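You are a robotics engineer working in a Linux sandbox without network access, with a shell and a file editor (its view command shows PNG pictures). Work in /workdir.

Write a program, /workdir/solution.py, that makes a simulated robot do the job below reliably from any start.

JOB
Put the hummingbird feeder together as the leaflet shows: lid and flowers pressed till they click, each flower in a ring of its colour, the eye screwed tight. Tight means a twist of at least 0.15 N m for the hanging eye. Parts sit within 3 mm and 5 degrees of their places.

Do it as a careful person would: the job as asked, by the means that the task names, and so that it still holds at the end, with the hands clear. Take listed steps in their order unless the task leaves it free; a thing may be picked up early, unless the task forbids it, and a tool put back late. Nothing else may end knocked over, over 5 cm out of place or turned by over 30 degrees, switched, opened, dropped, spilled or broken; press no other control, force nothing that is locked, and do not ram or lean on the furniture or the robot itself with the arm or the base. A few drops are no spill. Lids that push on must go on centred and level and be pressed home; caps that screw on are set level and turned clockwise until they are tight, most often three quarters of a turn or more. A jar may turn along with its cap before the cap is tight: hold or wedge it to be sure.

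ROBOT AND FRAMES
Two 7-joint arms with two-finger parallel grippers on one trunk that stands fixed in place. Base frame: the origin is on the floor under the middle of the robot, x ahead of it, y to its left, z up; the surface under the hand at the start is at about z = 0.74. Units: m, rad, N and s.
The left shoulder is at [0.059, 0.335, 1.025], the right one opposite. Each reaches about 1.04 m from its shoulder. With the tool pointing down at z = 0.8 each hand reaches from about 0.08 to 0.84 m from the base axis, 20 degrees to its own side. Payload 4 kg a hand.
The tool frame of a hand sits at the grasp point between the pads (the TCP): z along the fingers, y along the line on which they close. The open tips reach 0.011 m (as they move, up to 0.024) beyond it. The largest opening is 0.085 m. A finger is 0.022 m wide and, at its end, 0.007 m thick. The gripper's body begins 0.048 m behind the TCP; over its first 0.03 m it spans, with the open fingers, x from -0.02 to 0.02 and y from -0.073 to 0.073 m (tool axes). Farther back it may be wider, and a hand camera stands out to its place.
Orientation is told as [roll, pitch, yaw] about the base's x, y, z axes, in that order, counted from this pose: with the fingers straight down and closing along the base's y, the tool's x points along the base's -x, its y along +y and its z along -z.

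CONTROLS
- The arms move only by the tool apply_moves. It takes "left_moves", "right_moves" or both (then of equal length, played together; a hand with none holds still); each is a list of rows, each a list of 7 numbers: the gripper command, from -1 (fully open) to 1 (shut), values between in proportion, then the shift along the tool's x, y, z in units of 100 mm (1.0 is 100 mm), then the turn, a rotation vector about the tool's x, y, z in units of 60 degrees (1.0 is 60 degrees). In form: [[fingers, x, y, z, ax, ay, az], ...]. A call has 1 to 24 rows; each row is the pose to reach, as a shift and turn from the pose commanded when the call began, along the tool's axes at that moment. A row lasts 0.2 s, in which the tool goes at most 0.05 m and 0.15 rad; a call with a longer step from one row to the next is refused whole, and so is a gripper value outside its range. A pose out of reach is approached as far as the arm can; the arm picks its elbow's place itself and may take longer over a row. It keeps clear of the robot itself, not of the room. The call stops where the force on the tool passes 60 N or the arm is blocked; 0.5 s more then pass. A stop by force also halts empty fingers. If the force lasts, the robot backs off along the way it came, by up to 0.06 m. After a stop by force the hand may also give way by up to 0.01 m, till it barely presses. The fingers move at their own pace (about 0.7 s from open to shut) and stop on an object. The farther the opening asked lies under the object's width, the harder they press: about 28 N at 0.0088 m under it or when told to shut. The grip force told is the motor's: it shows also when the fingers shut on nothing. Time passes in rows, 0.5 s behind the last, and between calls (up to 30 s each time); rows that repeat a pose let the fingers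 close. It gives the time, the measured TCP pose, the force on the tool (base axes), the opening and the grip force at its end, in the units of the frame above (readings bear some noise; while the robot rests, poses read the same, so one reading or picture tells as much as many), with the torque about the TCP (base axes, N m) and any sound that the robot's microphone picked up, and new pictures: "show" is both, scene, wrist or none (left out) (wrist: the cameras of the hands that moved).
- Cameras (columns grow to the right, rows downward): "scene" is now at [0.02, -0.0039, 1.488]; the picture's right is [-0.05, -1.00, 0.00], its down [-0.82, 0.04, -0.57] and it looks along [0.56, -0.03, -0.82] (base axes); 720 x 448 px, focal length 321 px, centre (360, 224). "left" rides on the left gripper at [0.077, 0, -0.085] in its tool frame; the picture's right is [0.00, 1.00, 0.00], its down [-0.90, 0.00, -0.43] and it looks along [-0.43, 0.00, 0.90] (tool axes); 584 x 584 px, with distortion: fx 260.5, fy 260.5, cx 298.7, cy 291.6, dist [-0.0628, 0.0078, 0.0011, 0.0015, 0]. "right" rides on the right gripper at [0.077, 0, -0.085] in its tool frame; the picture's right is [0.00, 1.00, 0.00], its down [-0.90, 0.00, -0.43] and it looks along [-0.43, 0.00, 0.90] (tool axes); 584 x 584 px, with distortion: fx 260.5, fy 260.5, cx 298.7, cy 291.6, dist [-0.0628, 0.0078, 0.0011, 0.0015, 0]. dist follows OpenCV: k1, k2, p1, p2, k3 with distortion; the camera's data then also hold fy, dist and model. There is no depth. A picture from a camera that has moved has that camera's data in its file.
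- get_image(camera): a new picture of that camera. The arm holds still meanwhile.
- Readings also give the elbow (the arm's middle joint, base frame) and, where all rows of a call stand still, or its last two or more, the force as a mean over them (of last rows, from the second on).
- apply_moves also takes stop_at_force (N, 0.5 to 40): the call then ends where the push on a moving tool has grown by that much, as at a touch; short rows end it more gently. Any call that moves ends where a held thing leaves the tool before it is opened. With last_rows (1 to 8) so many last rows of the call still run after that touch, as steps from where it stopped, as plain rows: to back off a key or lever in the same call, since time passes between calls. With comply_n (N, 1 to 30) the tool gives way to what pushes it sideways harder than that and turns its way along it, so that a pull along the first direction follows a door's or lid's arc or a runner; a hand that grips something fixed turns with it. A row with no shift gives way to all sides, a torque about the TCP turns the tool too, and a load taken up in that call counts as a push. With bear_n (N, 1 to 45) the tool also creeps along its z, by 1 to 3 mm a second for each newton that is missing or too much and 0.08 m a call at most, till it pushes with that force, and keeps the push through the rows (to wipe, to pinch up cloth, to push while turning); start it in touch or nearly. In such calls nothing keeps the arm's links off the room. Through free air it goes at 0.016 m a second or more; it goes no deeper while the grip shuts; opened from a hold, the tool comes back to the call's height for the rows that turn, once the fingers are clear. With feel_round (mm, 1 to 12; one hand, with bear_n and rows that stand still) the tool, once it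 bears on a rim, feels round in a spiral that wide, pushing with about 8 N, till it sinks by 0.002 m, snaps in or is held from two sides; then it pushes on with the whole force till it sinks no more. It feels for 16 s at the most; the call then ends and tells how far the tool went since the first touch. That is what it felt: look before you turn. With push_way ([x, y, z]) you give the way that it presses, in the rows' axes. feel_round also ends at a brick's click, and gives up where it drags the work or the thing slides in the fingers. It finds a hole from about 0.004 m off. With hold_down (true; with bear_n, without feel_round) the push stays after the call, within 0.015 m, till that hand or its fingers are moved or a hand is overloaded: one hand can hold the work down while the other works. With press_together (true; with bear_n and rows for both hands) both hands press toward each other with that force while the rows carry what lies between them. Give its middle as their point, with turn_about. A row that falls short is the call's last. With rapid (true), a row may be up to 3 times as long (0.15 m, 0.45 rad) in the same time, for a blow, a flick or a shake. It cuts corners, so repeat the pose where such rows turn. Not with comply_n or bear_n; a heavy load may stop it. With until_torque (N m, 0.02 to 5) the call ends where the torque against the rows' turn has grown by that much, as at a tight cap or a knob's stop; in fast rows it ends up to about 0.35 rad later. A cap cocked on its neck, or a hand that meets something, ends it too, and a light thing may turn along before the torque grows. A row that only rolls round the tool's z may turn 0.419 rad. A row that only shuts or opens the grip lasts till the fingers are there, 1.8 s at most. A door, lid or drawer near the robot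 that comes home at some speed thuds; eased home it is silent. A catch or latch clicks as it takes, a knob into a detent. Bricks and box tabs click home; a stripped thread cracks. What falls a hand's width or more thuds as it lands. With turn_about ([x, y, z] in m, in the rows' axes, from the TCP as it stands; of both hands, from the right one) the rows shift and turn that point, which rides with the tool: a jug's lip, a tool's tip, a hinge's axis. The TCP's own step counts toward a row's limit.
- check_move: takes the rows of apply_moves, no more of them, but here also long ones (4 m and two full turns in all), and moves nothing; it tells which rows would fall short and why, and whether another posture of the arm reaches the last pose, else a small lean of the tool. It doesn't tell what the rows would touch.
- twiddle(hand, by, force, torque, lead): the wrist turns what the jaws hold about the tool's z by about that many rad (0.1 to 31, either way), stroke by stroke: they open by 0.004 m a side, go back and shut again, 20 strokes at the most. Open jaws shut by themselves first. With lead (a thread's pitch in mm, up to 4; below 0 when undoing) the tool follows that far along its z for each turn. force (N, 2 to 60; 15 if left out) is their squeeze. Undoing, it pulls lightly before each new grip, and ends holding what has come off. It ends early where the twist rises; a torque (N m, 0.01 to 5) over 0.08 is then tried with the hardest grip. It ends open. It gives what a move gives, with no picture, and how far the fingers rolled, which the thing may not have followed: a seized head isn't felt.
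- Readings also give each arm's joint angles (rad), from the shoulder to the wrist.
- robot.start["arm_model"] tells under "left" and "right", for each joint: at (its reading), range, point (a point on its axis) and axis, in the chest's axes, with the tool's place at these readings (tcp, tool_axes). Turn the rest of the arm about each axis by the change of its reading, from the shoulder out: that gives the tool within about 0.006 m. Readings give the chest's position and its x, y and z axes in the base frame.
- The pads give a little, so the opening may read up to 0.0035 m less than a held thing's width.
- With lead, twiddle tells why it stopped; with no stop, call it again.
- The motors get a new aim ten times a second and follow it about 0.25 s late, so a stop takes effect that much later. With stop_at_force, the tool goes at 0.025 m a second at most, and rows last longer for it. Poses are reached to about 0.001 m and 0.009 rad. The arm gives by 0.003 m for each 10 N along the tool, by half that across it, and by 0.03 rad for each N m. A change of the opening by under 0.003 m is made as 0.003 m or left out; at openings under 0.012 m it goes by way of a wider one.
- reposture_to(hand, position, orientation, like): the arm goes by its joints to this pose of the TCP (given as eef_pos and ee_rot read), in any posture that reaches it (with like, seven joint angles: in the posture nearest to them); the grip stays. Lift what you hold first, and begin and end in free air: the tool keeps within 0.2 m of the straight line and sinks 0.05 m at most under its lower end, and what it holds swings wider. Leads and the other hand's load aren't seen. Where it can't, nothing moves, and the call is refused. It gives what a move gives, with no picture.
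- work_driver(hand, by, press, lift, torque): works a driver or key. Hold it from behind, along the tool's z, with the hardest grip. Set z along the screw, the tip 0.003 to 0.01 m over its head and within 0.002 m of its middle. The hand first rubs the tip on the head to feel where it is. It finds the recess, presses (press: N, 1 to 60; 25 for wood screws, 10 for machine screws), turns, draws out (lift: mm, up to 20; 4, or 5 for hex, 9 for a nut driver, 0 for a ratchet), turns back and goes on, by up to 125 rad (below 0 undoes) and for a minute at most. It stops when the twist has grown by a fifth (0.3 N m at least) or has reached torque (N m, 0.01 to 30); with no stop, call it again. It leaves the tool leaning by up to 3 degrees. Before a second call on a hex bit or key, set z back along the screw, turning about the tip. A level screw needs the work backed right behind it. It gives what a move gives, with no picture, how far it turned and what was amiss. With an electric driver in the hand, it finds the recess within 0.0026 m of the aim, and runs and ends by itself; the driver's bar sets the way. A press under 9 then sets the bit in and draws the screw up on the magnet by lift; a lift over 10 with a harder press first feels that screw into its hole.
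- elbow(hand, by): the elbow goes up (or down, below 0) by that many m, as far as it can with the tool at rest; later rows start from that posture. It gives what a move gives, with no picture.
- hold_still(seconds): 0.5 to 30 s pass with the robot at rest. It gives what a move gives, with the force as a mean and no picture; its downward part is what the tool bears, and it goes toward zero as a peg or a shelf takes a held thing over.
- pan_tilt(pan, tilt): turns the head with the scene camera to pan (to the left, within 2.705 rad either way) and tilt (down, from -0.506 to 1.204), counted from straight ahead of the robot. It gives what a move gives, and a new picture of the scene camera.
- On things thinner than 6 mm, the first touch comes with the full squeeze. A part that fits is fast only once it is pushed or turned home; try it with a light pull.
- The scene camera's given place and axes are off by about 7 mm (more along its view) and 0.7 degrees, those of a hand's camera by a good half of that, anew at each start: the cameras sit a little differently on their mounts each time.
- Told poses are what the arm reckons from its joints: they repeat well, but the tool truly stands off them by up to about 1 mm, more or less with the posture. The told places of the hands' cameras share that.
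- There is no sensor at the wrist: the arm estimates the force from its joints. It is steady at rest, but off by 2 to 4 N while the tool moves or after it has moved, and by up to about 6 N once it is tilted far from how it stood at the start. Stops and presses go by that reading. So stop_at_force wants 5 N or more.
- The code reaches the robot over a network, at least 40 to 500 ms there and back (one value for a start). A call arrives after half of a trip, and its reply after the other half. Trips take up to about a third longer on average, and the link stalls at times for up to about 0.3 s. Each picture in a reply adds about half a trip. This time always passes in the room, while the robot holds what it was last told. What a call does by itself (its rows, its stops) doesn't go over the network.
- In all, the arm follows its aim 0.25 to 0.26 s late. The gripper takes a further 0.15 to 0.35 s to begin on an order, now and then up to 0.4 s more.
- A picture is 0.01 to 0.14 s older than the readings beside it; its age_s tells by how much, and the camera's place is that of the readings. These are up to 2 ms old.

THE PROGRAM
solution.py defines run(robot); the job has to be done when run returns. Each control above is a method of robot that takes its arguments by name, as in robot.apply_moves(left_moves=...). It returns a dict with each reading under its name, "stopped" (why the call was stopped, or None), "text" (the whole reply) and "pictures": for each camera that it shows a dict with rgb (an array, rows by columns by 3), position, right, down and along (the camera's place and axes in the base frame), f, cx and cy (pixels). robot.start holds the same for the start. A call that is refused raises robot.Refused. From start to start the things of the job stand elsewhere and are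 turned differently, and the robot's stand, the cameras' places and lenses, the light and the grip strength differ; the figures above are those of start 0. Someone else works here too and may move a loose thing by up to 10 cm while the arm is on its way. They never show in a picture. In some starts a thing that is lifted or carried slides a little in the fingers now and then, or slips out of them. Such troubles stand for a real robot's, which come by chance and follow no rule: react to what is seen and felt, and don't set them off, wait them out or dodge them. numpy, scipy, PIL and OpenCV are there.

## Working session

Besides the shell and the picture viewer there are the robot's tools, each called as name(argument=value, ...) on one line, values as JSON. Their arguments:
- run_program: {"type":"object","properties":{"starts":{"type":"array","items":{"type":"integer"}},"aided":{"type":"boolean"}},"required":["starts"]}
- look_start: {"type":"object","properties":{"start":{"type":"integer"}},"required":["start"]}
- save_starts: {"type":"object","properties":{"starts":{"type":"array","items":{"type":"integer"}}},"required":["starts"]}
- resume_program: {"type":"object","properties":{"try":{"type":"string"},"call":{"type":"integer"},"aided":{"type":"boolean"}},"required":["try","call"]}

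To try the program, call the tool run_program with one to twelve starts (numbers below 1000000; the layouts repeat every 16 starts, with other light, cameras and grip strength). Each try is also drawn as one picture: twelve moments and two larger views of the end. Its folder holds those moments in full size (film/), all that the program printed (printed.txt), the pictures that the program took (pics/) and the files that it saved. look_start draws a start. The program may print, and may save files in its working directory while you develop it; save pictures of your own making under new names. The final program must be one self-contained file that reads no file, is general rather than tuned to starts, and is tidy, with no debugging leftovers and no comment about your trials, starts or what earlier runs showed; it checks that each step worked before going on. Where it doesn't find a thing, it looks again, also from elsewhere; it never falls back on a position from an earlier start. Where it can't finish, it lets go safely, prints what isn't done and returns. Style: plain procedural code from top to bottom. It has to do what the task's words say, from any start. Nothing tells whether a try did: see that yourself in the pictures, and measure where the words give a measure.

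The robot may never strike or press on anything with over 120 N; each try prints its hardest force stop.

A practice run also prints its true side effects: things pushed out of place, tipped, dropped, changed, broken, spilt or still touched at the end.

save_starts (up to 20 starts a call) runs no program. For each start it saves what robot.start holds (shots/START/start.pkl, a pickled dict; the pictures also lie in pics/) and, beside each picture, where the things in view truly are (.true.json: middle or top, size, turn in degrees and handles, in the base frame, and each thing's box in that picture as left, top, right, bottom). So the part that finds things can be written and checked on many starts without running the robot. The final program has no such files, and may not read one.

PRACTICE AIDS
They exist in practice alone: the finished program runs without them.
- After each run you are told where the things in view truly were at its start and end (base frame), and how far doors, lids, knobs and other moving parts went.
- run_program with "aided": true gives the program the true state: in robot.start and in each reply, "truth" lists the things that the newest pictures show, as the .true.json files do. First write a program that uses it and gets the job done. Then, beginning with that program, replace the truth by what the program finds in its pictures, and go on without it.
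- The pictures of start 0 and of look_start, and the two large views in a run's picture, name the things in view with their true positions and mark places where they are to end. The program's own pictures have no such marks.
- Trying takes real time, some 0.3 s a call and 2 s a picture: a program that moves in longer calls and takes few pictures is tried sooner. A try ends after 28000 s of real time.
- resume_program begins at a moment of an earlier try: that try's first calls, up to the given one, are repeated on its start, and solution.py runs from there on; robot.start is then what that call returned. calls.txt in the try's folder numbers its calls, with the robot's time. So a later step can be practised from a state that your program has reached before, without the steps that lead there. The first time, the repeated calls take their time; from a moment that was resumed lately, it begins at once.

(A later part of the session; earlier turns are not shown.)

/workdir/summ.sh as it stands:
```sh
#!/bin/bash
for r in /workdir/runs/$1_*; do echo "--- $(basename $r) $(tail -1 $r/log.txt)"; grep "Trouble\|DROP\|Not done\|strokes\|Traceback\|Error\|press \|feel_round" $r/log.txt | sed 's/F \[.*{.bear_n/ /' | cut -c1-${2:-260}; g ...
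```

```bash
cd /workdir && cat src/70_handling.py src/80_steps.py
```

```text
# ---------------------------------------------------------------- handling

def descend(hand, tool, force=7, beyond=0.0):
    """Goes down gently to the pose, or so far beyond it, and stops at a touch. Returns how far above the pose the
    tool then is. A brush from the side also stops the tool, so it goes on for as long as it gets any farther."""
    while True:
        before = pose_of(hand)[2, 3]
        stopped = move(hand, shifted(tool, -beyond * UP), step=0.005, stop_at_force=force)
        above = pose_of(hand)[2, 3] - tool[2, 3]
        if not stopped or above < 0.002 or before - pose_of(hand)[2, 3] < 0.001:
            return above


def shut_on(hand, kind, grip):
    """Shuts the fingers on a part, and checks that they have it."""
    set_opening(hand, 0)
    if not (0.4 * grip.width if grip.rough else grip.width - 0.005) < width_of(hand) < grip.width + 0.003:
        set_opening(hand, grip.width + GAPE)
        raise Trouble(f"the {hand} hand didn't get the {kind}")
    bot.held[hand] = SimpleNamespace(kind=kind, pose=inv(grip.pose), width=width_of(hand), tilt=grip.tilt)


def look_again(hand, thing):
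    """A last look at a part from just above, since it may have been moved."""
    views, leeway = [look(hand)], np.array([0.003, 0.003, 0, 0, 0, 0])
    if thing.kind not in FLOWERS and PARTS[thing.kind].mark and tilt_of(thing.pose) < 0.5:
        pose = measure_round(views, thing.kind, thing.pose, 3 * leeway)
    else:
        evidence = evidence_of(views, thing.kind, middle_of(thing.kind, thing.pose), 0.0005)
        pose, score = refined(evidence, thing.kind, thing.pose, leeway)
        pose = pose if score > 0.6 else None
    if pose is None or apart(pose, thing.pose) > 0.006:
        raise Trouble(f"the {thing.kind} is no longer where it was")
    thing.pose = pose


def take_hold(thing, grip):
    hand, opening = grip.hand, grip.width + GAPE
    bot.missed.append(thing.pose)
    travel(hand, *way_to(None, thing.pose @ grip.pose))
    set_opening(hand, opening)
    gently = dict(step=0.005, stop_at_force=8) if trespass(thing.pose @ grip.pose, opening) > 0 else {}
    go(hand, shifted(thing.pose @ grip.pose, 0.06 * UP), **gently)
    if not grip.rough:
        look_again(hand, thing)
    tool = thing.pose @ grip.pose
    go(hand, shifted(tool, 0.04 * UP), tolerance=0.0006, **gently)
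    above = descend(hand, tool)
    if above > (0.011 if grip.rough else 0.003):
        bot.touched.append(apply(pose_of(hand), box_points(hand_boxes(opening)[[0, 3]], 2).reshape(-1, 3)))
        raise Trouble(f"the {hand} hand met something beside the {thing.kind}")
    grip.pose = inv(thing.pose) @ shifted(tool, above * UP)
    shut_on(hand, thing.kind, grip)
    bot.missed.pop()
    forget(thing)


def pass_on(giver, offer, grip):
    """The other hand takes the part over in the air."""
    taker, held = OTHER[giver], bot.held[giver]
    offering, taking = offer @ inv(held.pose), offer @ grip
    travel(giver, drawn_back(offering), offering)
    travel(taker, drawn_back(taking), taking, alone=False)
    set_opening(taker, PARTS[held.kind].width + GAPE + 0.004)
    go(giver, offering, tolerance=0.0007)
    try:
        go(taker, shifted(taking, 0.035 * offer[:3, 2]), tolerance=0.0007)
        go(taker, taking, step=0.005, stop_at_force=8)
        shut_on(taker, held.kind, grip_option(0, taker, grip, PARTS[held.kind].width))
        let_go(giver)
    finally:
        empty = giver if bot.held[taker] else taker
        move(empty, drawn_back(pose_of(empty)))
        park(empty)


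def fetch(thing):
    """Takes a part by its upper end, and returns the hand that has it. One that lies on its side or on its head is
    picked up by its foot and passed on. One that lies awkwardly is only moved, to be taken from its new place."""
    part, onward = PARTS[thing.kind], seat_costs(thing.kind)
    by_foot = part.rests[min(part.rests, key=lambda rest: abs(np.radians(rest) - tilt_of(thing.pose)))]
    options = foot_grips(thing, *by_foot, onward) if by_foot else top_grips(thing, onward)
    if thing.kind not in LARGE:
        options += rough_grips(thing, min(onward.values()) + 15 - 8 * misses_at(thing) - 25 * lies_on_feeder(thing))
    grip = easiest_grip(thing, options)
    take_hold(thing, grip)
    go(grip.hand, shifted(pose_of(grip.hand), 0.03 * UP), step=0.01)
    rise(grip.hand)
    if grip.rough:
        raise Trouble(f"the {thing.kind} lay awkwardly")
    if not by_foot:
        return grip.hand
    pass_on(grip.hand, *plan_pass(grip.hand, onward))
    if thing.kind == "moat" and grip.tilt < 2:
        raise Trouble("the moat lay on its side, so it isn't known which way up it is")
    return OTHER[grip.hand]


def measure_hold(hand, view):
    """Corrects where the held part sits in the fingers, and for the perch also how it is turned."""
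    held, tool = bot.held[hand], pose_of(hand)
    pose, mark = tool @ held.pose, PARTS[held.kind].mark
    if mark:
        expected = apply(pose, mark[0] * UP)
        centre, clarity = round_centre(unmasked(view), expected, *mark[1:], 0.007)
        if clarity > 0.45:
            pose = shifted(pose, centre - expected)
    if held.kind == "perch":
        turn, clarity = spokes(unmasked(view), pose)
        if clarity > 0.3:
            pose = pose @ frame(rotvec=wrapped(turn, THIRD) * UP)
    held.pose = inv(tool) @ pose
    if held.kind in FLOWERS and flower_shown([unmasked(view)], pose) != held.kind:
        raise Trouble(f"what the {hand} hand holds isn't a {held.kind}")


def nearest_seat(kind, pose):
    return min(seats_of(kind), key=lambda seat: apart(seat, pose) + 0.01 * norm(rotvec_of(inv(seat) @ pose)))


def follow_feeder(view):
    """Brings the feeder's pose up to date from a picture that may show only a part of it."""
    if bot.fitted:
        bot.ports.update({port: True for port, full in measure_feeder(view).items() if full})
    else:
        lid = shifted(measure_dish(view), PARTS["lid"].seat * UP)
        bot.feeder = lid if apart(lid, bot.feeder) > 0.005 else bot.feeder


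def ways_past_feeder(hand, way, farther):
    """Ways that first take the hand's camera to where it sees the feeder past the held part, each with an extra
    cost for what stays hidden."""
    view, outline = look(hand), apply(bot.feeder, np.vstack([r * heading(ALL_ROUND) for r in (0.04, 0.055, 0.07)]))
    least = (0.23 if bot.held[hand].kind == "lid" else 0.11) - 0.25 * (FULL_LEAN - np.arcsin(way[0][2, 0]))
    for turn, extra in product(np.arange(-1.5, 1.6, 0.5), (0, 0.05, 0.1)):
        aside = (max(least, 0) + farther + extra) * heading(turn)
        pose = camera_over(bot.feeder[:3, 3], apply(way[0], CAMERA_IN_TOOL)[2], way[0], *aside[:2])
        seen = sample(view.image, project(view, apply(pose_of(hand) @ inv(pose), outline + RING[0] * UP))[None])
        yield abs(turn) + 40 * extra + 15 * (1 - seen[..., 3].mean()), [pose] + way


def aim_at_seat(hand):
    """Carries the held part to the feeder, and measures both from there. Returns the tool's pose for the seat."""
    held = bot.held[hand]
    for farther in (0, 0.01, 0.04, 0.07):
        cost, seat = best_seat(hand, held.kind, inv(held.pose))
        if not np.isfinite(cost):
            raise Trouble(f"the {hand} hand can't reach a free seat for the {held.kind}")
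        travel_easiest(hand, list(ways_past_feeder(hand, way_to(held.kind, seat @ inv(held.pose)), farther)))
        view = look(hand)
        measure_hold(hand, view)
        if tried(follow_feeder, view) and seats_of(held.kind) and apart(nearest_seat(held.kind, seat), seat) < 0.015:
            return nearest_seat(held.kind, seat) @ inv(held.pose)
    raise Trouble("the feeder can't be measured")


def lower(hand, tool):
    """Lowers the held part over the rod or into its port until it touches. Returns how far above its seat it is."""
    part = PARTS[bot.held[hand].kind]
    entry = shifted(tool, (part.entry + 0.007) * UP)
    go(hand, shifted(tool, (ROD_TOP + 0.02 - TABLE - part.seat) * UP))
    if descend(hand, entry) < 0.002:
        go(hand, entry, tolerance=0.0003)
    return descend(hand, tool, beyond=0.008)


def feel_for_hole(hand, tool):
    """Feels round until the held part slips on. Returns the tool's pose for the seat, as corrected by that."""
    rest(hand, 4, bear_n=8, feel_round=4, push_way=(-pose_of(hand)[2, :3]).tolist())
    bot.aim[hand] = pose_of(hand)
    return shifted(tool, (pose_of(hand) - tool)[:3, 3] * [1, 1, 0])


def put_in_seat(hand):
    """Seats the held part, presses it home if it is to click, and lets go.
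    Returns where it was left, and whether it is surely home."""
    kind = bot.held[hand].kind
    part = PARTS[kind]
    for _ in range(3):
        tool = aim_at_seat(hand)
        bot.sounds = ""
        above = lower(hand, tool)
        if -0.004 < above - part.entry < 0.01:
            tool = feel_for_hole(hand, tool)
            above = descend(hand, tool, beyond=0.008)
        if -0.006 < above < part.entry - 0.004:
            for force in (part.click, 1.6 * part.click):
                if part.click and "snap" not in bot.sounds:
                    above = descend(hand, shifted(tool, -0.006 * UP), force, beyond=0.008) - 0.006
            seat = tool @ bot.held[hand].pose
            let_go(hand)
            rise(hand)
            return seat, "snap" in bot.sounds if part.click else above < 0.0025
        rise(hand)
    raise Trouble(f"the {kind} doesn't go into its seat")


def press_home(kind, seat):
    """Presses on a part in its seat with the finger tips, astride the rod. Returns whether it ends at its height."""
    part = PARTS[kind]
    opening, around = 0.0 if kind in FLOWERS else part.width - 0.007, obstacles()
    top = np.append(seat[:2, 3], TABLE + part.seat + np.vstack(SHAPES[kind])[:, 2].max())
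    options = [(hand, way_to(None, tips_on(top, bearing, 0 if kind in FLOWERS else 0.35, opening)))
               for hand, bearing in product(bot.calibrated, ALL_ROUND)]
    hand, way = min(options, key=lambda option: strain(*option, opening, around))
    travel(hand, *way)
    set_opening(hand, opening)
    go(hand, shifted(way[1], (ROD_TOP + 0.01 - top[2]) * UP), tolerance=0.0005)
    above = descend(hand, way[1], beyond=0.008)
    if part.click and -0.006 < above < 0.01:
        above = descend(hand, shifted(way[1], -0.008 * UP), 1.6 * part.click, beyond=0.008) - 0.008
    rise(hand)
    return abs(above) < 0.003


def pinch_and_move(point, width, bearings, shifts):
    """Pinches a thin piece of the feeder, with the finger tips at the point or on what lies just under it.
    Then takes it through the shifts, each a motion in the base frame, and lets go."""
    opening, around = width + GAPE, obstacles()
    options = [(hand, way_to(None, tips_on(point, bearing, 0, width))) for hand, bearing in product(HANDS, bearings)]
    hand, way = min(options, key=lambda option: strain(*option, opening, around))
    travel(hand, *way)
    set_opening(hand, opening)
    go(hand, shifted(way[1], 0.02 * UP), tolerance=0.0006)
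    above = descend(hand, way[1], 5)
    if above > 0.003:
        raise Trouble(f"the {hand} hand met something on the feeder")
    tool = shifted(way[1], (max(above, 0) + 0.0005) * UP)
    go(hand, tool)
    set_opening(hand, 0)
    if abs(width_of(hand) - width) < 0.004:
        for shift in shifts:
            move(hand, shift @ tool, step=0.005, stop_at_force=10)
    let_go(hand)
    rise(hand)


def shift_feeder(bearing):
    """Takes the feeder by the tip of its rod, and sets it down a little farther along that bearing."""
    look_at_feeder()
    lift, step = 0.004 * UP, ROOM * heading(bearing)
    pinch_and_move(np.append(bot.feeder[:2, 3], ROD_TOP - 0.008), 0.007, ALL_ROUND,
                   [frame(lift), frame(lift + step), frame(step)])
    bot.feeder = shifted(bot.feeder, step)


def straighten_perch():
    """Turns the perch by a spoke until its spokes lie midway between the flowers."""
    for _ in range(3):
        if abs(bot.askew) > np.radians(2):
            bearings = bearing_of(bot.feeder[:3, 0]) + SIXTH / 2 + bot.askew + THIRD * np.arange(3)
            spoke = min(bearings, key=lambda bearing: abs(wrapped(bearing - np.pi)))
            turns = np.linspace(0, -bot.askew, int(abs(bot.askew) / 0.1) + 2)[1:]
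            pinch_and_move(np.append((bot.feeder[:3, 3] + 0.075 * heading(spoke))[:2], LID_TOP), 0.005,
                           (spoke, spoke + np.pi),
                           [bot.feeder @ frame(rotvec=turn * UP) @ inv(bot.feeder) for turn in turns])
            look_at_feeder()
    if abs(bot.askew) > MOST_ASKEW:
        raise Trouble("the perch can't be turned straight")


def find_free(kind):
    """A loose part of that kind with room round it. The feeder is moved away from one that it hems in. Where none
    is found, the feeder may hide it, and is moved a little to each side in turn, first away from its last place."""
    thing = find(kind)
    if thing is None:
        if bot.fitted:
            shift_feeder(bearing_of((bot.feeder - bot.last_place)[:3, 3]) + next(bot.sides))
        raise Trouble(f"no {kind} is to be seen")
    if is_hemmed_in(thing):
        shift_feeder(bearing_of(bot.feeder[:3, 3] - middle_of(kind, thing.pose)))
        raise Trouble(f"the {kind} lay too near the feeder")
    return thing


def put_down(hand):
    """Sets the held part down on a free spot of the table, where both hands can reach it if there is room."""
    held, around = bot.held[hand], obstacles()
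    radius = norm(np.vstack(SHAPES[held.kind]), axis=1).max()
    spots = [np.array([x, y, TABLE]) for x, y in product(np.arange(0.32, 0.61, 0.04), np.arange(-0.28, 0.4, 0.04))]
    spots.sort(key=lambda spot: 10 * max(radius + 0.04 - norm((around - spot)[:, :2], axis=1).min(), 0)
               + norm(spot[:2] - [0.45, 0]))
    for spot in spots:
        poses = [resting(held.kind, spot, held.tilt, turn) for turn in ALL_ROUND]
        ways = [way_to(None, pose @ inv(held.pose)) for pose in poses]
        costs = [strain(hand, way, width_of(hand) + RELEASE, around) for way in ways]
        if min(costs) < 15:
            way = travel_easiest(hand, list(zip(costs, ways)))
            descend(hand, way[1], 6, beyond=0.005)
            let_go(hand)
            return rise(hand)
    raise Trouble(f"there is no room to put the {held.kind} down")


# ---------------------------------------------------------------- the eye

def hold_feeder(hand):
    """Presses the feeder onto the table. The fingers come in from the side, onto the heads of two flowers."""
    tops, opening, ways = ports_of(bot.feeder, 0.0235), PORT_CIRCLE - 0.007, []
    for between, turn in product((tops + np.roll(tops, 1, axis=0)) / 2, (0, -0.2, 0.2)):
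        tool = tips_on(between, bearing_of(between - bot.feeder[:3, 3]) + turn, -0.9, opening)
        above = shifted(tool, 0.018 * UP)
        ways.append((8 * abs(turn), [above @ frame([0, 0, -0.13]), above, tool]))
    set_opening(hand, opening)
    _, above, tool = travel_easiest(hand, ways, alone=False)
    go(hand, above, tolerance=0.001)
    if abs(descend(hand, tool, beyond=0.008)) > 0.005:
        raise Trouble("the fingers didn't land on the flowers")
    rest(hand, 8, bear_n=30, hold_down=True, push_way=(-tool[2, :3]).tolist())


def release_feeder(hand):
    bot.aim[hand] = pose_of(hand)
    if pose_of(hand)[2, 3] < ROD_TOP:
        move(hand, shifted(pose_of(hand), 0.03 * UP), step=0.01)
        move(hand, pose_of(hand) @ frame([0, 0, -0.13]))
    park(hand)


def roll(hand, angle, step, lead=THREAD_PITCH, **options):
    """Turns the tool about its own axis, clockwise from above, following the thread.
    Returns whether a rising twist stopped it."""
    turns = np.linspace(0, angle, int(abs(angle) / step) + 2)[1:]
    stopped = play(hand, [(lead * turn / (2 * np.pi) * UP, turn * UP) for turn in turns], **options)
    bot.aim[hand] = pose_of(hand)
    return "torque" in str(stopped)


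def half_turn(hand, idle):
    """Turns the eye on by half a turn at most: briskly while it runs free, and in small steps where a twist is felt.
    Returns whether it is tight. That goes by the mean of several readings, since each one is noisy, less what the
    arm reads while the eye runs free."""
    start, twists, felt = pose_of(hand), [], False
    for _ in range(60):
        left = np.pi / 2 - wrapped(bearing_of((inv(start) @ pose_of(hand))[:3, 0]) - np.pi / 2)
        if left < 0.04:
            break
        if felt:
            roll(hand, 0.05, 0.1)
            twists.append(twist_of(hand) - idle)
            if len(twists) >= 5 and np.mean(twists[-5:]) > TIGHT:
                return True
            felt = len(twists) < 5 or np.mean(twists[-5:]) > TIGHT / 4
        else:
            felt, twists = roll(hand, left, 0.2, until_torque=TIGHT), []
    return False


def screw_down(hand):
    """Turns the eye until it is tight, taking a new grip after each half turn."""
    start, idle = pose_of(hand), [0.0]
    for stroke in range(1, 21):
        if half_turn(hand, np.median(idle)):
            return
        idle.append(twist_of(hand))
        set_opening(hand, 0.045)
        roll(hand, -np.pi, 0.4, lead=0)
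        go(hand, shifted(start, -min(stroke, 12) * THREAD_PITCH / 2 * UP), tolerance=0.0006)
        set_opening(hand, 0)
        if not 0.002 < width_of(hand) < 0.012:
            raise Trouble("the eye is no longer between the fingers")
    raise Trouble("the eye turns without getting tight")


def fit_eye(pose):
    """Sets the eye on the rod, unless it stands there in that pose already, and screws it tight."""
    if pose is None:
        hand = fetch(find_free("eye"))
        tool = aim_at_seat(hand)
        above = lower(hand, tool)
        if not -0.006 < above < 0.014:
            raise Trouble("the eye doesn't meet the rod")
    else:
        thing, above = loose("eye", pose), 0
        grip = easiest_grip(thing, top_grips(thing, {(hand, 0): 0 for hand in HANDS}), stays=True)
        hand = grip.hand
        take_hold(thing, grip)
    try:
        hold_feeder(OTHER[hand])
        if above > 0.0005:
            descend(hand, feel_for_hole(hand, tool), beyond=0.008)
        bot.held[hand] = None
        screw_down(hand)
    finally:
        if pose is not None or not bot.held[hand]:
            let_go(hand)
        release_feeder(OTHER[hand])
    rise(hand)
    pose = find_on_feeder("eye", bot.feeder)
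    if pose is None or pose[2, 3] > TABLE + PARTS["eye"].seat - 0.0025:
        raise Trouble("the eye doesn't show screwed down on the rod")
    if abs(bot.askew) > MOST_ASKEW:
        raise Trouble("the perch has turned")
    bot.fitted.append(("eye", inv(bot.feeder) @ pose))


# ---------------------------------------------------------------- the steps

def get_ready():
    """Checks the hands' cameras on the lid: one while it lies on the table, the other once it is on the dish."""
    if not bot.calibrated:
        if not known("lid"):
            survey(wide=True)
        if not known("lid"):
            raise Trouble("no lid is to be seen")
        lid = known("lid")[0].pose
        calibrate(nearer_hand(lid[:3, 3]), lid)
        bot.area = work_area()
    elif bot.fitted and len(bot.calibrated) == 1:
        calibrate(OTHER[bot.calibrated[0]], bot.feeder)


def settle(kind, pose, home=False):
    """Makes sure that a part which shows on the feeder sits right, and counts it as fitted if so."""
    if not home and not press_home(kind, pose):
        return False
    bot.fitted.append((kind, inv(bot.feeder) @ pose))
    if kind == "perch":
        bot.askew = wrapped(bearing_of(bot.fitted[-1][1][:3, 0]) - SIXTH / 2, THIRD)
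    forget(*[thing for thing in bot.things if thing.kind not in to_do()])
    return True


def lid_covers_dish():
    """Whether the lid is fitted, or shows in the place of the dish."""
    there = [thing.kind for thing in bot.things if apart(thing.pose, bot.feeder) < 0.04]
    return bool(bot.fitted) or "lid" in there and "dish" not in there


def fit(kind):
    """Fits the next part. After a mishap it may be on the feeder already, so that is looked at first."""
    upset = not bot.surveyed
    if upset:
        survey()
    get_ready()
    pose = find_on_feeder(kind, bot.last_place) if upset and lid_covers_dish() else None
    straighten_perch()
    if kind == "eye":
        return fit_eye(pose)
    if pose is not None and settle(kind, pose):
        return
    if kind == "lid" and pose is None:
        dish = find_free("dish")
        bot.feeder = shifted(dish.pose, PARTS["lid"].seat * UP)
        forget(dish)
    if kind in FLOWERS and pose is not None:
        bot.things.append(loose(kind, pose))
    seat, home = put_in_seat(fetch(find_free(kind) if pose is None or kind in FLOWERS else loose(kind, pose)))
    pose = find_on_feeder(kind, seat)
    if pose is None or not settle(kind, pose, home and apart(pose, seat) < 0.015):
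        raise Trouble(f"the {kind} doesn't sit right")


def recover():
    """Gets both hands empty and into free air after something went wrong."""
    bot.surveyed = False
    bot.aim = {hand: pose_of(hand) for hand in HANDS}
    for hand in HANDS:
        rise(hand)
    for hand in HANDS:
        if bot.held[hand]:
            put_down(hand)


def withdraw():
    """Ends with empty hands that are clear of the work. A part that found no better spot is set down where it is."""
    for hand in HANDS:
        if bot.held[hand]:
            descend(hand, shifted(pose_of(hand), (TABLE - pose_of(hand)[2, 3]) * UP), 6)
            let_go(hand)
        park(hand)


def assemble():
    """Goes through the leaflet's steps, and tries a step again after a mishap."""
    mishaps = Counter()
    while to_do() and mishaps[len(bot.fitted)] < TRIES:
        kind = to_do()[0]
        if not any(bot.held.values()) and tried(fit, kind):
            print(f"The {kind} is in place.")
        else:
            mishaps[len(bot.fitted)] += 1
            tried(recover)
    for _ in range(3):
        if tried(withdraw):
            break
    print("Not done: " + ", ".join(to_do()) + "." if to_do() else "The feeder is complete.")


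def run(robot):
    vars(bot).update(robot=robot, reply=robot.start, sounds="", held=dict.fromkeys(HANDS),
                     opening=dict.fromkeys(HANDS, FULL_OPENING), mount=dict.fromkeys(HANDS, np.eye(4)), calibrated=[],
                     surveyed=False, things=[], area=None, touched=[], missed=[], last_place=np.eye(4),
                     sides=cycle(np.radians([0, 180, 90, 270])),
                     feeder=np.eye(4), fitted=[], ports={}, askew=0.0)
    bot.aim = {hand: pose_of(hand) for hand in HANDS}
    assemble()
```

run_program(starts=[220,221,222,223,224,225,226,227,228,229,230,231])

```text
start 220: the program ran to its end; ended at 1288 s after 657 calls; force stops 0; side effects: none; picture: runs/047_start220/film.png
truly, at the start (base frame, m): feeder dish middle [0.53, 0.009, 0.8], turned 153.0 degrees; perch ring middle [0.44, -0.233, 0.746], turned -169.0 degrees; spacer tube middle [0.642, -0.228, 0.757], turned -126.0 degrees; ant moat middle [0.74, -0.328, 0.752], turned 0.0 degrees; red feeder lid middle [0.536, 0.263, 0.752], turned -147.0 degrees; yellow feeder flower middle [0.769, -0.08, 0.752], turned -89.0 degrees; white feeder flower middle [0.546, 0.421, 0.752], turned -9.0 degrees; yellow feeder flower middle [0.757, 0.368, 0.752], turned -161.0 degrees; white feeder flower middle [0.684, -0.002, 0.752], turned 169.0 degrees; yellow feeder flower middle [0.716, -0.064, 0.752], turned 99.0 degrees; white feeder flower middle [0.782, 0.003, 0.752], turned -120.0 degrees; hanging eye middle [0.657, -0.32, 0.749], turned 107.0 degrees; flower rack middle [0.71, 0.22, 0.748], turned -90.0 degrees; lamp crown middle [0.5, -0.475, 0.776], turned -90.0 degrees; thumb nut middle [0.6, -0.45, 0.747], turned -90.0 degrees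; thumb nut middle [0.6, -0.52, 0.747], turned -90.0 degrees
truly, at the end (base frame, m): perch ring middle [0.534, 0.012, 0.782], turned -46.0 degrees; ant moat middle [0.534, 0.012, 0.837], turned 11.0 degrees; red feeder lid middle [0.534, 0.012, 0.778], turned -46.0 degrees; yellow feeder flower middle [0.568, -0.025, 0.777], turned 45.0 degrees; white feeder flower middle [0.582, 0.024, 0.777], turned 5.0 degrees; yellow feeder flower middle [0.548, 0.06, 0.777], turned 78.0 degrees; white feeder flower middle [0.52, -0.036, 0.777], turned -86.0 degrees; yellow feeder flower middle [0.485, 0.0, 0.777], turned 83.0 degrees; white feeder flower middle [0.499, 0.048, 0.777], turned -152.0 degrees; hanging eye middle [0.534, 0.012, 0.872], turned 117.0 degrees; lamp crown middle [0.5, -0.475, 0.776], turned -90.0 degrees
0 troubles; The feeder is complete.

start 221: the program ran to its end; ended at 1513 s after 738 calls; force stops 0; side effects: none; picture: runs/047_start221/film.png
truly, at the start (base frame, m): feeder dish middle [0.451, -0.046, 0.8], turned -91.0 degrees; perch ring middle [0.444, -0.285, 0.746], turned 75.0 degrees; spacer tube middle [0.663, 0.064, 0.757], turned 21.0 degrees; ant moat middle [0.669, -0.059, 0.752], turned 28.0 degrees; red feeder lid middle [0.539, 0.276, 0.752], turned -5.0 degrees; yellow feeder flower middle [0.736, 0.3, 0.752], turned -164.0 degrees; white feeder flower middle [0.757, 0.056, 0.752], turned 85.0 degrees; yellow feeder flower middle [0.601, 0.122, 0.752], turned 151.0 degrees; white feeder flower middle [0.572, -0.06, 0.752], turned -33.0 degrees; yellow feeder flower middle [0.608, 0.027, 0.752], turned -33.0 degrees; white feeder flower middle [0.787, 0.147, 0.752], turned 17.0 degrees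; hanging eye middle [0.702, -0.284, 0.749], turned -90.0 degrees; lamp crown middle [0.5, -0.525, 0.776], turned -90.0 degrees; thumb nut middle [0.6, -0.5, 0.747], turned -90.0 degrees; flower rack middle [0.71, 0.17, 0.748], turned -90.0 degrees; thumb nut middle [0.6, -0.57, 0.747], turned -90.0 degrees
truly, at the end (base frame, m): feeder dish middle [0.452, -0.043, 0.8], turned -93.0 degrees; perch ring middle [0.452, -0.044, 0.782], turned -47.0 degrees; spacer tube middle [0.453, -0.043, 0.807], turned 20.0 degrees; ant moat middle [0.452, -0.043, 0.837], turned 11.0 degrees; red feeder lid middle [0.452, -0.043, 0.778], turned -47.0 degrees; yellow feeder flower middle [0.486, -0.08, 0.777], turned 150.0 degrees; white feeder flower middle [0.437, -0.091, 0.777], turned 173.0 degrees; yellow feeder flower middle [0.467, 0.005, 0.777], turned 133.0 degrees; white feeder flower middle [0.418, -0.006, 0.777], turned -49.0 degrees; yellow feeder flower middle [0.403, -0.054, 0.777], turned 43.0 degrees; white feeder flower middle [0.501, -0.032, 0.777], turned -119.0 degrees; hanging eye middle [0.452, -0.043, 0.873], turned -61.0 degrees; lamp crown middle [0.5, -0.525, 0.776], turned -90.0 degrees
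1 troubles; The feeder is complete.

start 222: the program ran to its end; ended at 1552 s after 702 calls; force stops 0; side effects: none; picture: runs/047_start222/film.png
truly, at the start (base frame, m): feeder dish middle [0.5, -0.058, 0.8], turned 172.0 degrees; perch ring middle [0.413, -0.276, 0.746], turned 92.0 degrees; spacer tube middle [0.796, -0.014, 0.757], turned -31.0 degrees; ant moat middle [0.62, -0.24, 0.752], turned -38.0 degrees; red feeder lid middle [0.466, 0.252, 0.752], turned -92.0 degrees; yellow feeder flower middle [0.65, 0.376, 0.752], turned 89.0 degrees; white feeder flower middle [0.708, 0.301, 0.752], turned -33.0 degrees; yellow feeder flower middle [0.58, 0.332, 0.752], turned -179.0 degrees; white feeder flower middle [0.587, 0.057, 0.752], turned 56.0 degrees; yellow feeder flower middle [0.692, -0.057, 0.752], turned 178.0 degrees; white feeder flower middle [0.69, 0.036, 0.752], turned -67.0 degrees; hanging eye middle [0.636, -0.06, 0.749], turned -178.0 degrees; flower rack middle [0.71, 0.17, 0.748], turned -90.0 degrees; thumb nut middle [0.6, -0.5, 0.747], turned -90.0 degrees; lamp crown middle [0.5, -0.525, 0.776], turned -90.0 degrees
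truly, at the end (base frame, m): feeder dish middle [0.505, -0.058, 0.8], turned 170.0 degrees; perch ring middle [0.506, -0.059, 0.782], turned 117.0 degrees; ant moat middle [0.506, -0.058, 0.837], turned -41.0 degrees; red feeder lid middle [0.505, -0.058, 0.778], turned -2.0 degrees; yellow feeder flower middle [0.555, -0.06, 0.777], turned -92.0 degrees; white feeder flower middle [0.455, -0.055, 0.777], turned -35.0 degrees; yellow feeder flower middle [0.478, -0.1, 0.777], turned -123.0 degrees; white feeder flower middle [0.532, -0.015, 0.777], turned -6.0 degrees; yellow feeder flower middle [0.482, -0.013, 0.777], turned 131.0 degrees; white feeder flower middle [0.528, -0.102, 0.777], turned 36.0 degrees; hanging eye middle [0.505, -0.058, 0.873], turned 133.0 degrees; lamp crown middle [0.5, -0.525, 0.776], turned -90.0 degrees
1 troubles; The feeder is complete.

start 223: the program ran to its end; ended at 1318 s after 663 calls; force stops 0; side effects: none; picture: runs/047_start223/film.png
truly, at the start (base frame, m): feeder dish middle [0.431, 0.113, 0.8], turned -175.0 degrees; perch ring middle [0.513, -0.174, 0.746], turned 138.0 degrees; spacer tube middle [0.674, 0.087, 0.757], turned -165.0 degrees; ant moat middle [0.733, -0.069, 0.752], turned 84.0 degrees; red feeder lid middle [0.51, 0.353, 0.752], turned -171.0 degrees; yellow feeder flower middle [0.625, 0.21, 0.752], turned 136.0 degrees; white feeder flower middle [0.748, 0.079, 0.752], turned 63.0 degrees; yellow feeder flower middle [0.574, 0.089, 0.752], turned 61.0 degrees; white feeder flower middle [0.728, 0.131, 0.752], turned 72.0 degrees; yellow feeder flower middle [0.595, 0.023, 0.752], turned -1.0 degrees; white feeder flower middle [0.801, -0.037, 0.752], turned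 -81.0 degrees; hanging eye middle [0.699, -0.146, 0.749], turned -71.0 degrees; lamp crown middle [0.5, -0.425, 0.776], turned -90.0 degrees; thumb nut middle [0.6, -0.4, 0.747], turned -90.0 degrees; flower rack middle [0.71, 0.27, 0.748], turned -90.0 degrees; thumb nut middle [0.6, -0.47, 0.747], turned -90.0 degrees
truly, at the end (base frame, m): feeder dish middle [0.436, 0.112, 0.8], turned -177.0 degrees; perch ring middle [0.435, 0.112, 0.782], turned -1.0 degrees; ant moat middle [0.436, 0.113, 0.837], turned 68.0 degrees; red feeder lid middle [0.436, 0.112, 0.778], turned -2.0 degrees; yellow feeder flower middle [0.412, 0.156, 0.777], turned 75.0 degrees; white feeder flower middle [0.46, 0.068, 0.777], turned 162.0 degrees; yellow feeder flower middle [0.41, 0.07, 0.777], turned 92.0 degrees; white feeder flower middle [0.462, 0.155, 0.777], turned -51.0 degrees; yellow feeder flower middle [0.486, 0.111, 0.777], turned -3.0 degrees; white feeder flower middle [0.386, 0.114, 0.777], turned -82.0 degrees; hanging eye middle [0.436, 0.112, 0.872], turned 119.0 degrees; lamp crown middle [0.5, -0.425, 0.776], turned -90.0 degrees; lamp tank middle [0.55, -0.62, 0.831], turned -90.0 degrees
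0 troubles; The feeder is complete.

start 224: the program ran to its end; ended at 1332 s after 676 calls; force stops 0; side effects: none; picture: runs/047_start224/film.png
truly, at the start (base frame, m): feeder dish middle [0.507, 0.003, 0.8], turned -112.0 degrees; perch ring middle [0.556, -0.292, 0.746], turned -13.0 degrees; spacer tube middle [0.72, 0.039, 0.757], turned -150.0 degrees; ant moat middle [0.758, -0.244, 0.752], turned 132.0 degrees; red feeder lid middle [0.423, 0.205, 0.752], turned -12.0 degrees; yellow feeder flower middle [0.707, -0.045, 0.752], turned -5.0 degrees; white feeder flower middle [0.62, 0.186, 0.752], turned -42.0 degrees; yellow feeder flower middle [0.652, -0.054, 0.752], turned 109.0 degrees; white feeder flower middle [0.57, 0.258, 0.752], turned 76.0 degrees; yellow feeder flower middle [0.659, 0.313, 0.752], turned 57.0 degrees; white feeder flower middle [0.742, -0.16, 0.752], turned -108.0 degrees; hanging eye middle [0.501, -0.127, 0.749], turned -176.0 degrees; lamp crown middle [0.5, -0.525, 0.776], turned -90.0 degrees; thumb nut middle [0.6, -0.5, 0.747], turned -90.0 degrees; thumb nut middle [0.6, -0.57, 0.747], turned -90.0 degrees; sooty cracked globe middle [0.71, -0.56, 0.795], turned -90.0 degrees
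truly, at the end (base frame, m): feeder dish middle [0.515, 0.003, 0.8], turned -114.0 degrees; perch ring middle [0.515, 0.004, 0.782], turned -2.0 degrees; ant moat middle [0.515, 0.004, 0.837], turned 131.0 degrees; red feeder lid middle [0.515, 0.003, 0.778], turned 118.0 degrees; yellow feeder flower middle [0.489, -0.039, 0.777], turned 56.0 degrees; white feeder flower middle [0.465, 0.005, 0.777], turned -44.0 degrees; yellow feeder flower middle [0.491, 0.047, 0.777], turned 92.0 degrees; white feeder flower middle [0.541, 0.046, 0.777], turned -75.0 degrees; yellow feeder flower middle [0.565, 0.002, 0.777], turned 55.0 degrees; white feeder flower middle [0.538, -0.041, 0.777], turned 12.0 degrees; hanging eye middle [0.515, 0.003, 0.873], turned -160.0 degrees; lamp crown middle [0.5, -0.525, 0.776], turned -90.0 degrees
0 troubles; The feeder is complete.

start 225: the program ran to its end; ended at 1271 s after 666 calls; force stops 0; side effects: none; picture: runs/047_start225/film.png
truly, at the start (base frame, m): feeder dish middle [0.469, -0.045, 0.8], turned 148.0 degrees; perch ring middle [0.463, -0.292, 0.746], turned -156.0 degrees; spacer tube middle [0.705, -0.129, 0.757], turned -175.0 degrees; ant moat middle [0.683, -0.255, 0.752], turned 84.0 degrees; red feeder lid middle [0.466, 0.231, 0.752], turned 65.0 degrees; yellow feeder flower middle [0.636, -0.021, 0.752], turned -10.0 degrees; white feeder flower middle [0.677, 0.347, 0.752], turned -173.0 degrees; yellow feeder flower middle [0.653, -0.183, 0.752], turned -21.0 degrees; white feeder flower middle [0.616, 0.266, 0.752], turned -153.0 degrees; yellow feeder flower middle [0.563, 0.096, 0.752], turned -36.0 degrees; white feeder flower middle [0.684, 0.024, 0.752],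 turned 155.0 degrees; hanging eye middle [0.68, -0.079, 0.749], turned 69.0 degrees; thumb nut middle [0.6, -0.5, 0.747], turned -90.0 degrees; flower rack middle [0.71, 0.17, 0.748], turned -90.0 degrees; lamp crown middle [0.5, -0.525, 0.776], turned -90.0 degrees
truly, at the end (base frame, m): feeder dish middle [0.471, -0.044, 0.8], turned 147.0 degrees; perch ring middle [0.471, -0.044, 0.782], turned 59.0 degrees; spacer tube middle [0.471, -0.043, 0.807], turned 125.0 degrees; ant moat middle [0.471, -0.044, 0.837], turned 83.0 degrees; red feeder lid middle [0.471, -0.044, 0.778], turned 179.0 degrees; yellow feeder flower middle [0.496, -0.087, 0.777], turned 110.0 degrees; white feeder flower middle [0.446, -0.086, 0.777], turned -144.0 degrees; yellow feeder flower middle [0.497, -0.001, 0.777], turned -97.0 degrees; white feeder flower middle [0.521, -0.045, 0.777], turned 27.0 degrees; yellow feeder flower middle [0.421, -0.043, 0.777], turned -51.0 degrees; white feeder flower middle [0.447, 0.0, 0.777], turned 94.0 degrees; hanging eye middle [0.471, -0.044, 0.872], turned -58.0 degrees; lamp crown middle [0.5, -0.525, 0.776], turned -90.0 degrees
0 troubles; The feeder is complete.

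start 226: the program ran to its end; ended at 1282 s after 672 calls; force stops 0; side effects: none; picture: runs/047_start226/film.png
truly, at the start (base frame, m): feeder dish middle [0.488, -0.02, 0.8], turned -107.0 degrees; perch ring middle [0.367, -0.265, 0.746], turned 99.0 degrees; spacer tube middle [0.642, -0.112, 0.757], turned -8.0 degrees; ant moat middle [0.641, -0.214, 0.752], turned -129.0 degrees; red feeder lid middle [0.546, 0.243, 0.752], turned -26.0 degrees; yellow feeder flower middle [0.684, 0.299, 0.752], turned 151.0 degrees; white feeder flower middle [0.588, 0.103, 0.752], turned -91.0 degrees; yellow feeder flower middle [0.733, 0.063, 0.752], turned -79.0 degrees; white feeder flower middle [0.702, 0.383, 0.752], turned 63.0 degrees; yellow feeder flower middle [0.61, 0.0, 0.752], turned 71.0 degrees; white feeder flower middle [0.67, 0.056, 0.752], turned 147.0 degrees; hanging eye middle [0.76, -0.274, 0.749], turned 128.0 degrees; flower rack middle [0.71, 0.17, 0.748], turned -90.0 degrees; lamp crown middle [0.5, -0.525, 0.776], turned -90.0 degrees; thumb nut middle [0.6, -0.5, 0.747], turned -90.0 degrees; thumb nut middle [0.6, -0.57, 0.747], turned -90.0 degrees
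truly, at the end (base frame, m): feeder dish middle [0.494, -0.021, 0.8], turned -110.0 degrees; perch ring middle [0.494, -0.021, 0.782], turned 72.0 degrees; ant moat middle [0.494, -0.021, 0.837], turned -119.0 degrees; red feeder lid middle [0.494, -0.021, 0.778], turned 72.0 degrees; yellow feeder flower middle [0.527, -0.058, 0.777], turned 105.0 degrees; white feeder flower middle [0.46, 0.016, 0.777], turned -137.0 degrees; yellow feeder flower middle [0.509, 0.027, 0.777], turned 158.0 degrees; white feeder flower middle [0.543, -0.01, 0.777], turned -104.0 degrees; yellow feeder flower middle [0.445, -0.031, 0.777], turned 83.0 degrees; white feeder flower middle [0.478, -0.068, 0.777], turned -125.0 degrees; hanging eye middle [0.494, -0.021, 0.873], turned -158.0 degrees; lamp crown middle [0.5, -0.525, 0.776], turned -90.0 degrees
0 troubles; The feeder is complete.

start 227: the program ran to its end; ended at 1346 s after 671 calls; force stops 0; side effects: none; picture: runs/047_start227/film.png
truly, at the start (base frame, m): feeder dish middle [0.508, 0.119, 0.8], turned -80.0 degrees; perch ring middle [0.463, -0.171, 0.746], turned 65.0 degrees; spacer tube middle [0.68, 0.153, 0.757], turned 29.0 degrees; ant moat middle [0.671, -0.199, 0.752], turned 154.0 degrees; red feeder lid middle [0.408, 0.312, 0.752], turned -16.0 degrees; yellow feeder flower middle [0.682, 0.008, 0.752], turned -43.0 degrees; white feeder flower middle [0.796, 0.271, 0.752], turned -105.0 degrees; yellow feeder flower middle [0.627, 0.281, 0.752], turned -79.0 degrees; white feeder flower middle [0.707, 0.105, 0.752], turned -168.0 degrees; yellow feeder flower middle [0.627, 0.137, 0.752], turned 81.0 degrees; white feeder flower middle [0.636, 0.088, 0.752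], turned -150.0 degrees; hanging eye middle [0.73, -0.283, 0.749], turned 154.0 degrees; flower rack middle [0.71, 0.27, 0.748], turned -90.0 degrees; lamp crown middle [0.5, -0.425, 0.776], turned -90.0 degrees; thumb nut middle [0.6, -0.4, 0.747], turned -90.0 degrees; thumb nut middle [0.6, -0.47, 0.747], turned -90.0 degrees
truly, at the end (base frame, m): perch ring middle [0.514, 0.123, 0.782], turned -164.0 degrees; ant moat middle [0.513, 0.122, 0.837], turned 172.0 degrees; red feeder lid middle [0.513, 0.123, 0.778], turned -44.0 degrees; yellow feeder flower middle [0.549, 0.088, 0.777], turned 93.0 degrees; white feeder flower middle [0.561, 0.136, 0.777], turned 107.0 degrees; yellow feeder flower middle [0.525, 0.171, 0.777], turned 147.0 degrees; white feeder flower middle [0.477, 0.157, 0.777], turned 118.0 degrees; yellow feeder flower middle [0.465, 0.109, 0.777], turned 112.0 degrees; white feeder flower middle [0.501, 0.074, 0.777], turned -88.0 degrees; hanging eye middle [0.513, 0.123, 0.873], turned 145.0 degrees; lamp crown middle [0.5, -0.425, 0.776], turned -90.0 degrees; lamp tank middle [0.55, -0.62, 0.831], turned -90.0 degrees
0 troubles; The feeder is complete.

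start 228: the program ran to its end; ended at 1247 s after 654 calls; force stops 0; side effects: none; picture: runs/047_start228/film.png
truly, at the start (base frame, m): feeder dish middle [0.5, -0.03, 0.8], turned 115.0 degrees; perch ring middle [0.56, -0.287, 0.746], turned 174.0 degrees; spacer tube middle [0.773, -0.4, 0.757], turned -82.0 degrees; ant moat middle [0.763, -0.17, 0.752], turned 51.0 degrees; red feeder lid middle [0.408, 0.244, 0.752], turned -110.0 degrees; yellow feeder flower middle [0.798, 0.193, 0.752], turned 21.0 degrees; white feeder flower middle [0.635, 0.057, 0.752], turned -21.0 degrees; yellow feeder flower middle [0.718, -0.027, 0.752], turned -91.0 degrees; white feeder flower middle [0.778, -0.076, 0.752], turned -56.0 degrees; yellow feeder flower middle [0.699, 0.353, 0.752], turned -40.0 degrees; white feeder flower middle [0.599, 0.253, 0.752], turned -163.0 degrees; hanging eye middle [0.683, -0.096, 0.749], turned 91.0 degrees; flower rack middle [0.71, 0.17, 0.748], turned -90.0 degrees
truly, at the end (base frame, m): feeder dish middle [0.507, -0.029, 0.8], turned 115.0 degrees; perch ring middle [0.508, -0.029, 0.782], turned -104.0 degrees; ant moat middle [0.507, -0.029, 0.837], turned 36.0 degrees; red feeder lid middle [0.507, -0.029, 0.778], turned 16.0 degrees; yellow feeder flower middle [0.555, -0.016, 0.777], turned -128.0 degrees; white feeder flower middle [0.519, 0.019, 0.777], turned -124.0 degrees; yellow feeder flower middle [0.471, 0.006, 0.777], turned -106.0 degrees; white feeder flower middle [0.542, -0.064, 0.777], turned 81.0 degrees; yellow feeder flower middle [0.494, -0.077, 0.777], turned -142.0 degrees; white feeder flower middle [0.458, -0.043, 0.777], turned 169.0 degrees; hanging eye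 middle [0.507, -0.029, 0.872], turned -40.0 degrees; lamp crown middle [0.5, -0.525, 0.776], turned -90.0 degrees
0 troubles; The feeder is complete.

start 229: the program ran to its end; ended at 1874 s after 914 calls; force stops 0; side effects: none; picture: runs/047_start229/film.png
truly, at the start (base frame, m): feeder dish middle [0.455, 0.044, 0.8], turned 113.0 degrees; perch ring middle [0.559, -0.199, 0.746], turned 69.0 degrees; spacer tube middle [0.577, -0.017, 0.757], turned -80.0 degrees; ant moat middle [0.774, -0.243, 0.752], turned 5.0 degrees; red feeder lid middle [0.531, 0.253, 0.752], turned -170.0 degrees; yellow feeder flower middle [0.669, 0.071, 0.752], turned 84.0 degrees; white feeder flower middle [0.758, 0.143, 0.752], turned -109.0 degrees; yellow feeder flower middle [0.796, 0.368, 0.752], turned -124.0 degrees; white feeder flower middle [0.614, 0.095, 0.752], turned 76.0 degrees; yellow feeder flower middle [0.681, 0.233, 0.757], turned -92.0 degrees; white feeder flower middle [0.76, -0.065, 0.752], turned 25.0 degrees; hanging eye middle [0.645, -0.021, 0.749], turned 122.0 degrees; lamp crown middle [0.5, -0.425, 0.776], turned -90.0 degrees; thumb nut middle [0.6, -0.4, 0.747], turned -90.0 degrees
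truly, at the end (base frame, m): feeder dish middle [0.46, 0.042, 0.8], turned 110.0 degrees; perch ring middle [0.461, 0.042, 0.782], turned 177.0 degrees; ant moat middle [0.461, 0.043, 0.837], turned 2.0 degrees; red feeder lid middle [0.46, 0.042, 0.778], turned -63.0 degrees; yellow feeder flower middle [0.487, 0.085, 0.777], turned -39.0 degrees; white feeder flower middle [0.437, 0.087, 0.777], turned -172.0 degrees; yellow feeder flower middle [0.483, -0.002, 0.777], turned -100.0 degrees; white feeder flower middle [0.433, 0.0, 0.777], turned 119.0 degrees; yellow feeder flower middle [0.41, 0.045, 0.777], turned -79.0 degrees; white feeder flower middle [0.51, 0.04, 0.777], turned 173.0 degrees; hanging eye middle [0.46, 0.042, 0.873], turned 60.0 degrees; lamp crown middle [0.5, -0.425, 0.776], turned -90.0 degrees; lamp tank middle [0.55, -0.62, 0.831], turned -90.0 degrees
5 troubles; The feeder is complete.

start 230: the program ran to its end; ended at 1239 s after 633 calls; force stops 0; side effects: none; picture: runs/047_start230/film.png
truly, at the start (base frame, m): feeder dish middle [0.466, 0.143, 0.8], turned -137.0 degrees; perch ring middle [0.513, -0.079, 0.746], turned -92.0 degrees; spacer tube middle [0.732, 0.066, 0.757], turned 161.0 degrees; ant moat middle [0.751, -0.203, 0.752], turned -64.0 degrees; red feeder lid middle [0.509, 0.418, 0.752], turned -138.0 degrees; yellow feeder flower middle [0.604, 0.56, 0.752], turned -179.0 degrees; white feeder flower middle [0.685, 0.202, 0.752], turned 156.0 degrees; yellow feeder flower middle [0.772, 0.184, 0.752], turned -93.0 degrees; white feeder flower middle [0.787, 0.139, 0.752], turned -82.0 degrees; yellow feeder flower middle [0.757, 0.01, 0.752], turned 141.0 degrees;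 white feeder flower middle [0.724, 0.147, 0.752], turned -132.0 degrees; hanging eye middle [0.625, 0.131, 0.749], turned -45.0 degrees; lamp crown middle [0.5, -0.325, 0.776], turned -90.0 degrees; thumb nut middle [0.6, -0.3, 0.747], turned -90.0 degrees; thumb nut middle [0.6, -0.37, 0.747], turned -90.0 degrees
truly, at the end (base frame, m): perch ring middle [0.473, 0.14, 0.782], turned -31.0 degrees; ant moat middle [0.474, 0.141, 0.837], turned -35.0 degrees; red feeder lid middle [0.473, 0.14, 0.778], turned -31.0 degrees; yellow feeder flower middle [0.516, 0.115, 0.777], turned 151.0 degrees; white feeder flower middle [0.473, 0.09, 0.777], turned -131.0 degrees; yellow feeder flower middle [0.474, 0.19, 0.777], turned -138.0 degrees; white feeder flower middle [0.43, 0.166, 0.777], turned -83.0 degrees; yellow feeder flower middle [0.43, 0.116, 0.777], turned -160.0 degrees; white feeder flower middle [0.517, 0.165, 0.777], turned 91.0 degrees; hanging eye middle [0.473, 0.14, 0.873], turned 88.0 degrees; lamp tank middle [0.55, -0.52, 0.831], turned -90.0 degrees; lamp crown middle [0.5, -0.325, 0.776], turned -90.0 degrees; clear globe middle [0.505, -0.69, 0.795], turned -90.0 degrees
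0 troubles; The feeder is complete.

start 231: the program ran to its end; ended at 1865 s after 1002 calls; force stops 0; side effects: none; picture: runs/047_start231/film.png
truly, at the start (base frame, m): feeder dish middle [0.555, -0.04, 0.8], turned -90.0 degrees; perch ring middle [0.382, -0.26, 0.746], turned 113.0 degrees; spacer tube middle [0.755, -0.145, 0.757], turned 150.0 degrees; ant moat middle [0.695, 0.037, 0.752], turned -13.0 degrees; red feeder lid middle [0.376, 0.124, 0.752], turned 2.0 degrees; yellow feeder flower middle [0.781, 0.058, 0.752], turned -83.0 degrees; white feeder flower middle [0.677, -0.056, 0.752], turned 116.0 degrees; yellow feeder flower middle [0.52, 0.115, 0.752], turned -107.0 degrees; white feeder flower middle [0.593, 0.095, 0.752], turned 87.0 degrees; yellow feeder flower middle [0.696, 0.277, 0.752], turned 16.0 degrees; white feeder flower middle [0.704, -0.122, 0.752], turned -179.0 degrees; hanging eye middle [0.731, -0.251, 0.749], turned -167.0 degrees; flower rack middle [0.71, 0.17, 0.748], turned -90.0 degrees; lamp crown middle [0.5, -0.525, 0.776], turned -90.0 degrees; thumb nut middle [0.6, -0.5, 0.747], turned -90.0 degrees
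truly, at the end (base frame, m): perch ring middle [0.556, 0.009, 0.782], turned 29.0 degrees; ant moat middle [0.555, 0.008, 0.837], turned -14.0 degrees; red feeder lid middle [0.555, 0.008, 0.778], turned 149.0 degrees; yellow feeder flower middle [0.554, -0.042, 0.777], turned -12.0 degrees; white feeder flower middle [0.511, -0.016, 0.777], turned 130.0 degrees; yellow feeder flower middle [0.512, 0.034, 0.777], turned 100.0 degrees; white feeder flower middle [0.556, 0.058, 0.777], turned 1.0 degrees; yellow feeder flower middle [0.599, 0.032, 0.777], turned -121.0 degrees; white feeder flower middle [0.598, -0.018, 0.777], turned -88.0 degrees; hanging eye middle [0.555, 0.008, 0.873], turned 126.0 degrees; lamp crown middle [0.5, -0.525, 0.776], turned -90.0 degrees
5 troubles; The feeder is complete.
```

```bash
cd /workdir && ./summ.sh 047 200 | grep -v "strokes\|feel_round"
```

```text
--- 047_start220 cpu 42.79499998 clock 1288.0 calls 657
  press True
--- 047_start221 cpu 50.421981615 clock 1512.5 calls 735
Trouble: the yellow flower slipped out of the left hand.
--- 047_start222 cpu 50.013339113 clock 1551.4 calls 702
Trouble: the white flower is no longer where it was.
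--- 047_start223 cpu 42.646866339 clock 1318.4 calls 663
--- 047_start224 cpu 45.54004695 clock 1332.0 calls 675
--- 047_start225 cpu 42.693939658 clock 1271.4 calls 661
--- 047_start226 cpu 44.936073063 clock 1281.6 calls 672
  press True
--- 047_start227 cpu 44.468196128 clock 1346.1 calls 671
  press True
  press True
--- 047_start228 cpu 43.891245633 clock 1246.8 calls 653
--- 047_start229 cpu 68.834132958 clock 1874.4 calls 914
Trouble: the left hand didn't get the yellow flower.
Trouble: the left hand didn't get the yellow flower.
Trouble: the left hand didn't get the yellow flower.
Trouble: the left hand didn't get the yellow flower.
Trouble: the yellow flower lay awkwardly.
--- 047_start230 cpu 45.472712055 clock 1238.8 calls 631
--- 047_start231 cpu 71.503354917 clock 1864.5 calls 992
Trouble: the yellow flower slipped out of the right hand.
Trouble: the left hand didn't get the spacer.
Trouble: the spacer slipped out of the right hand.
Trouble: no spacer is to be seen.
Trouble: the spacer slipped out of the right hand.
```

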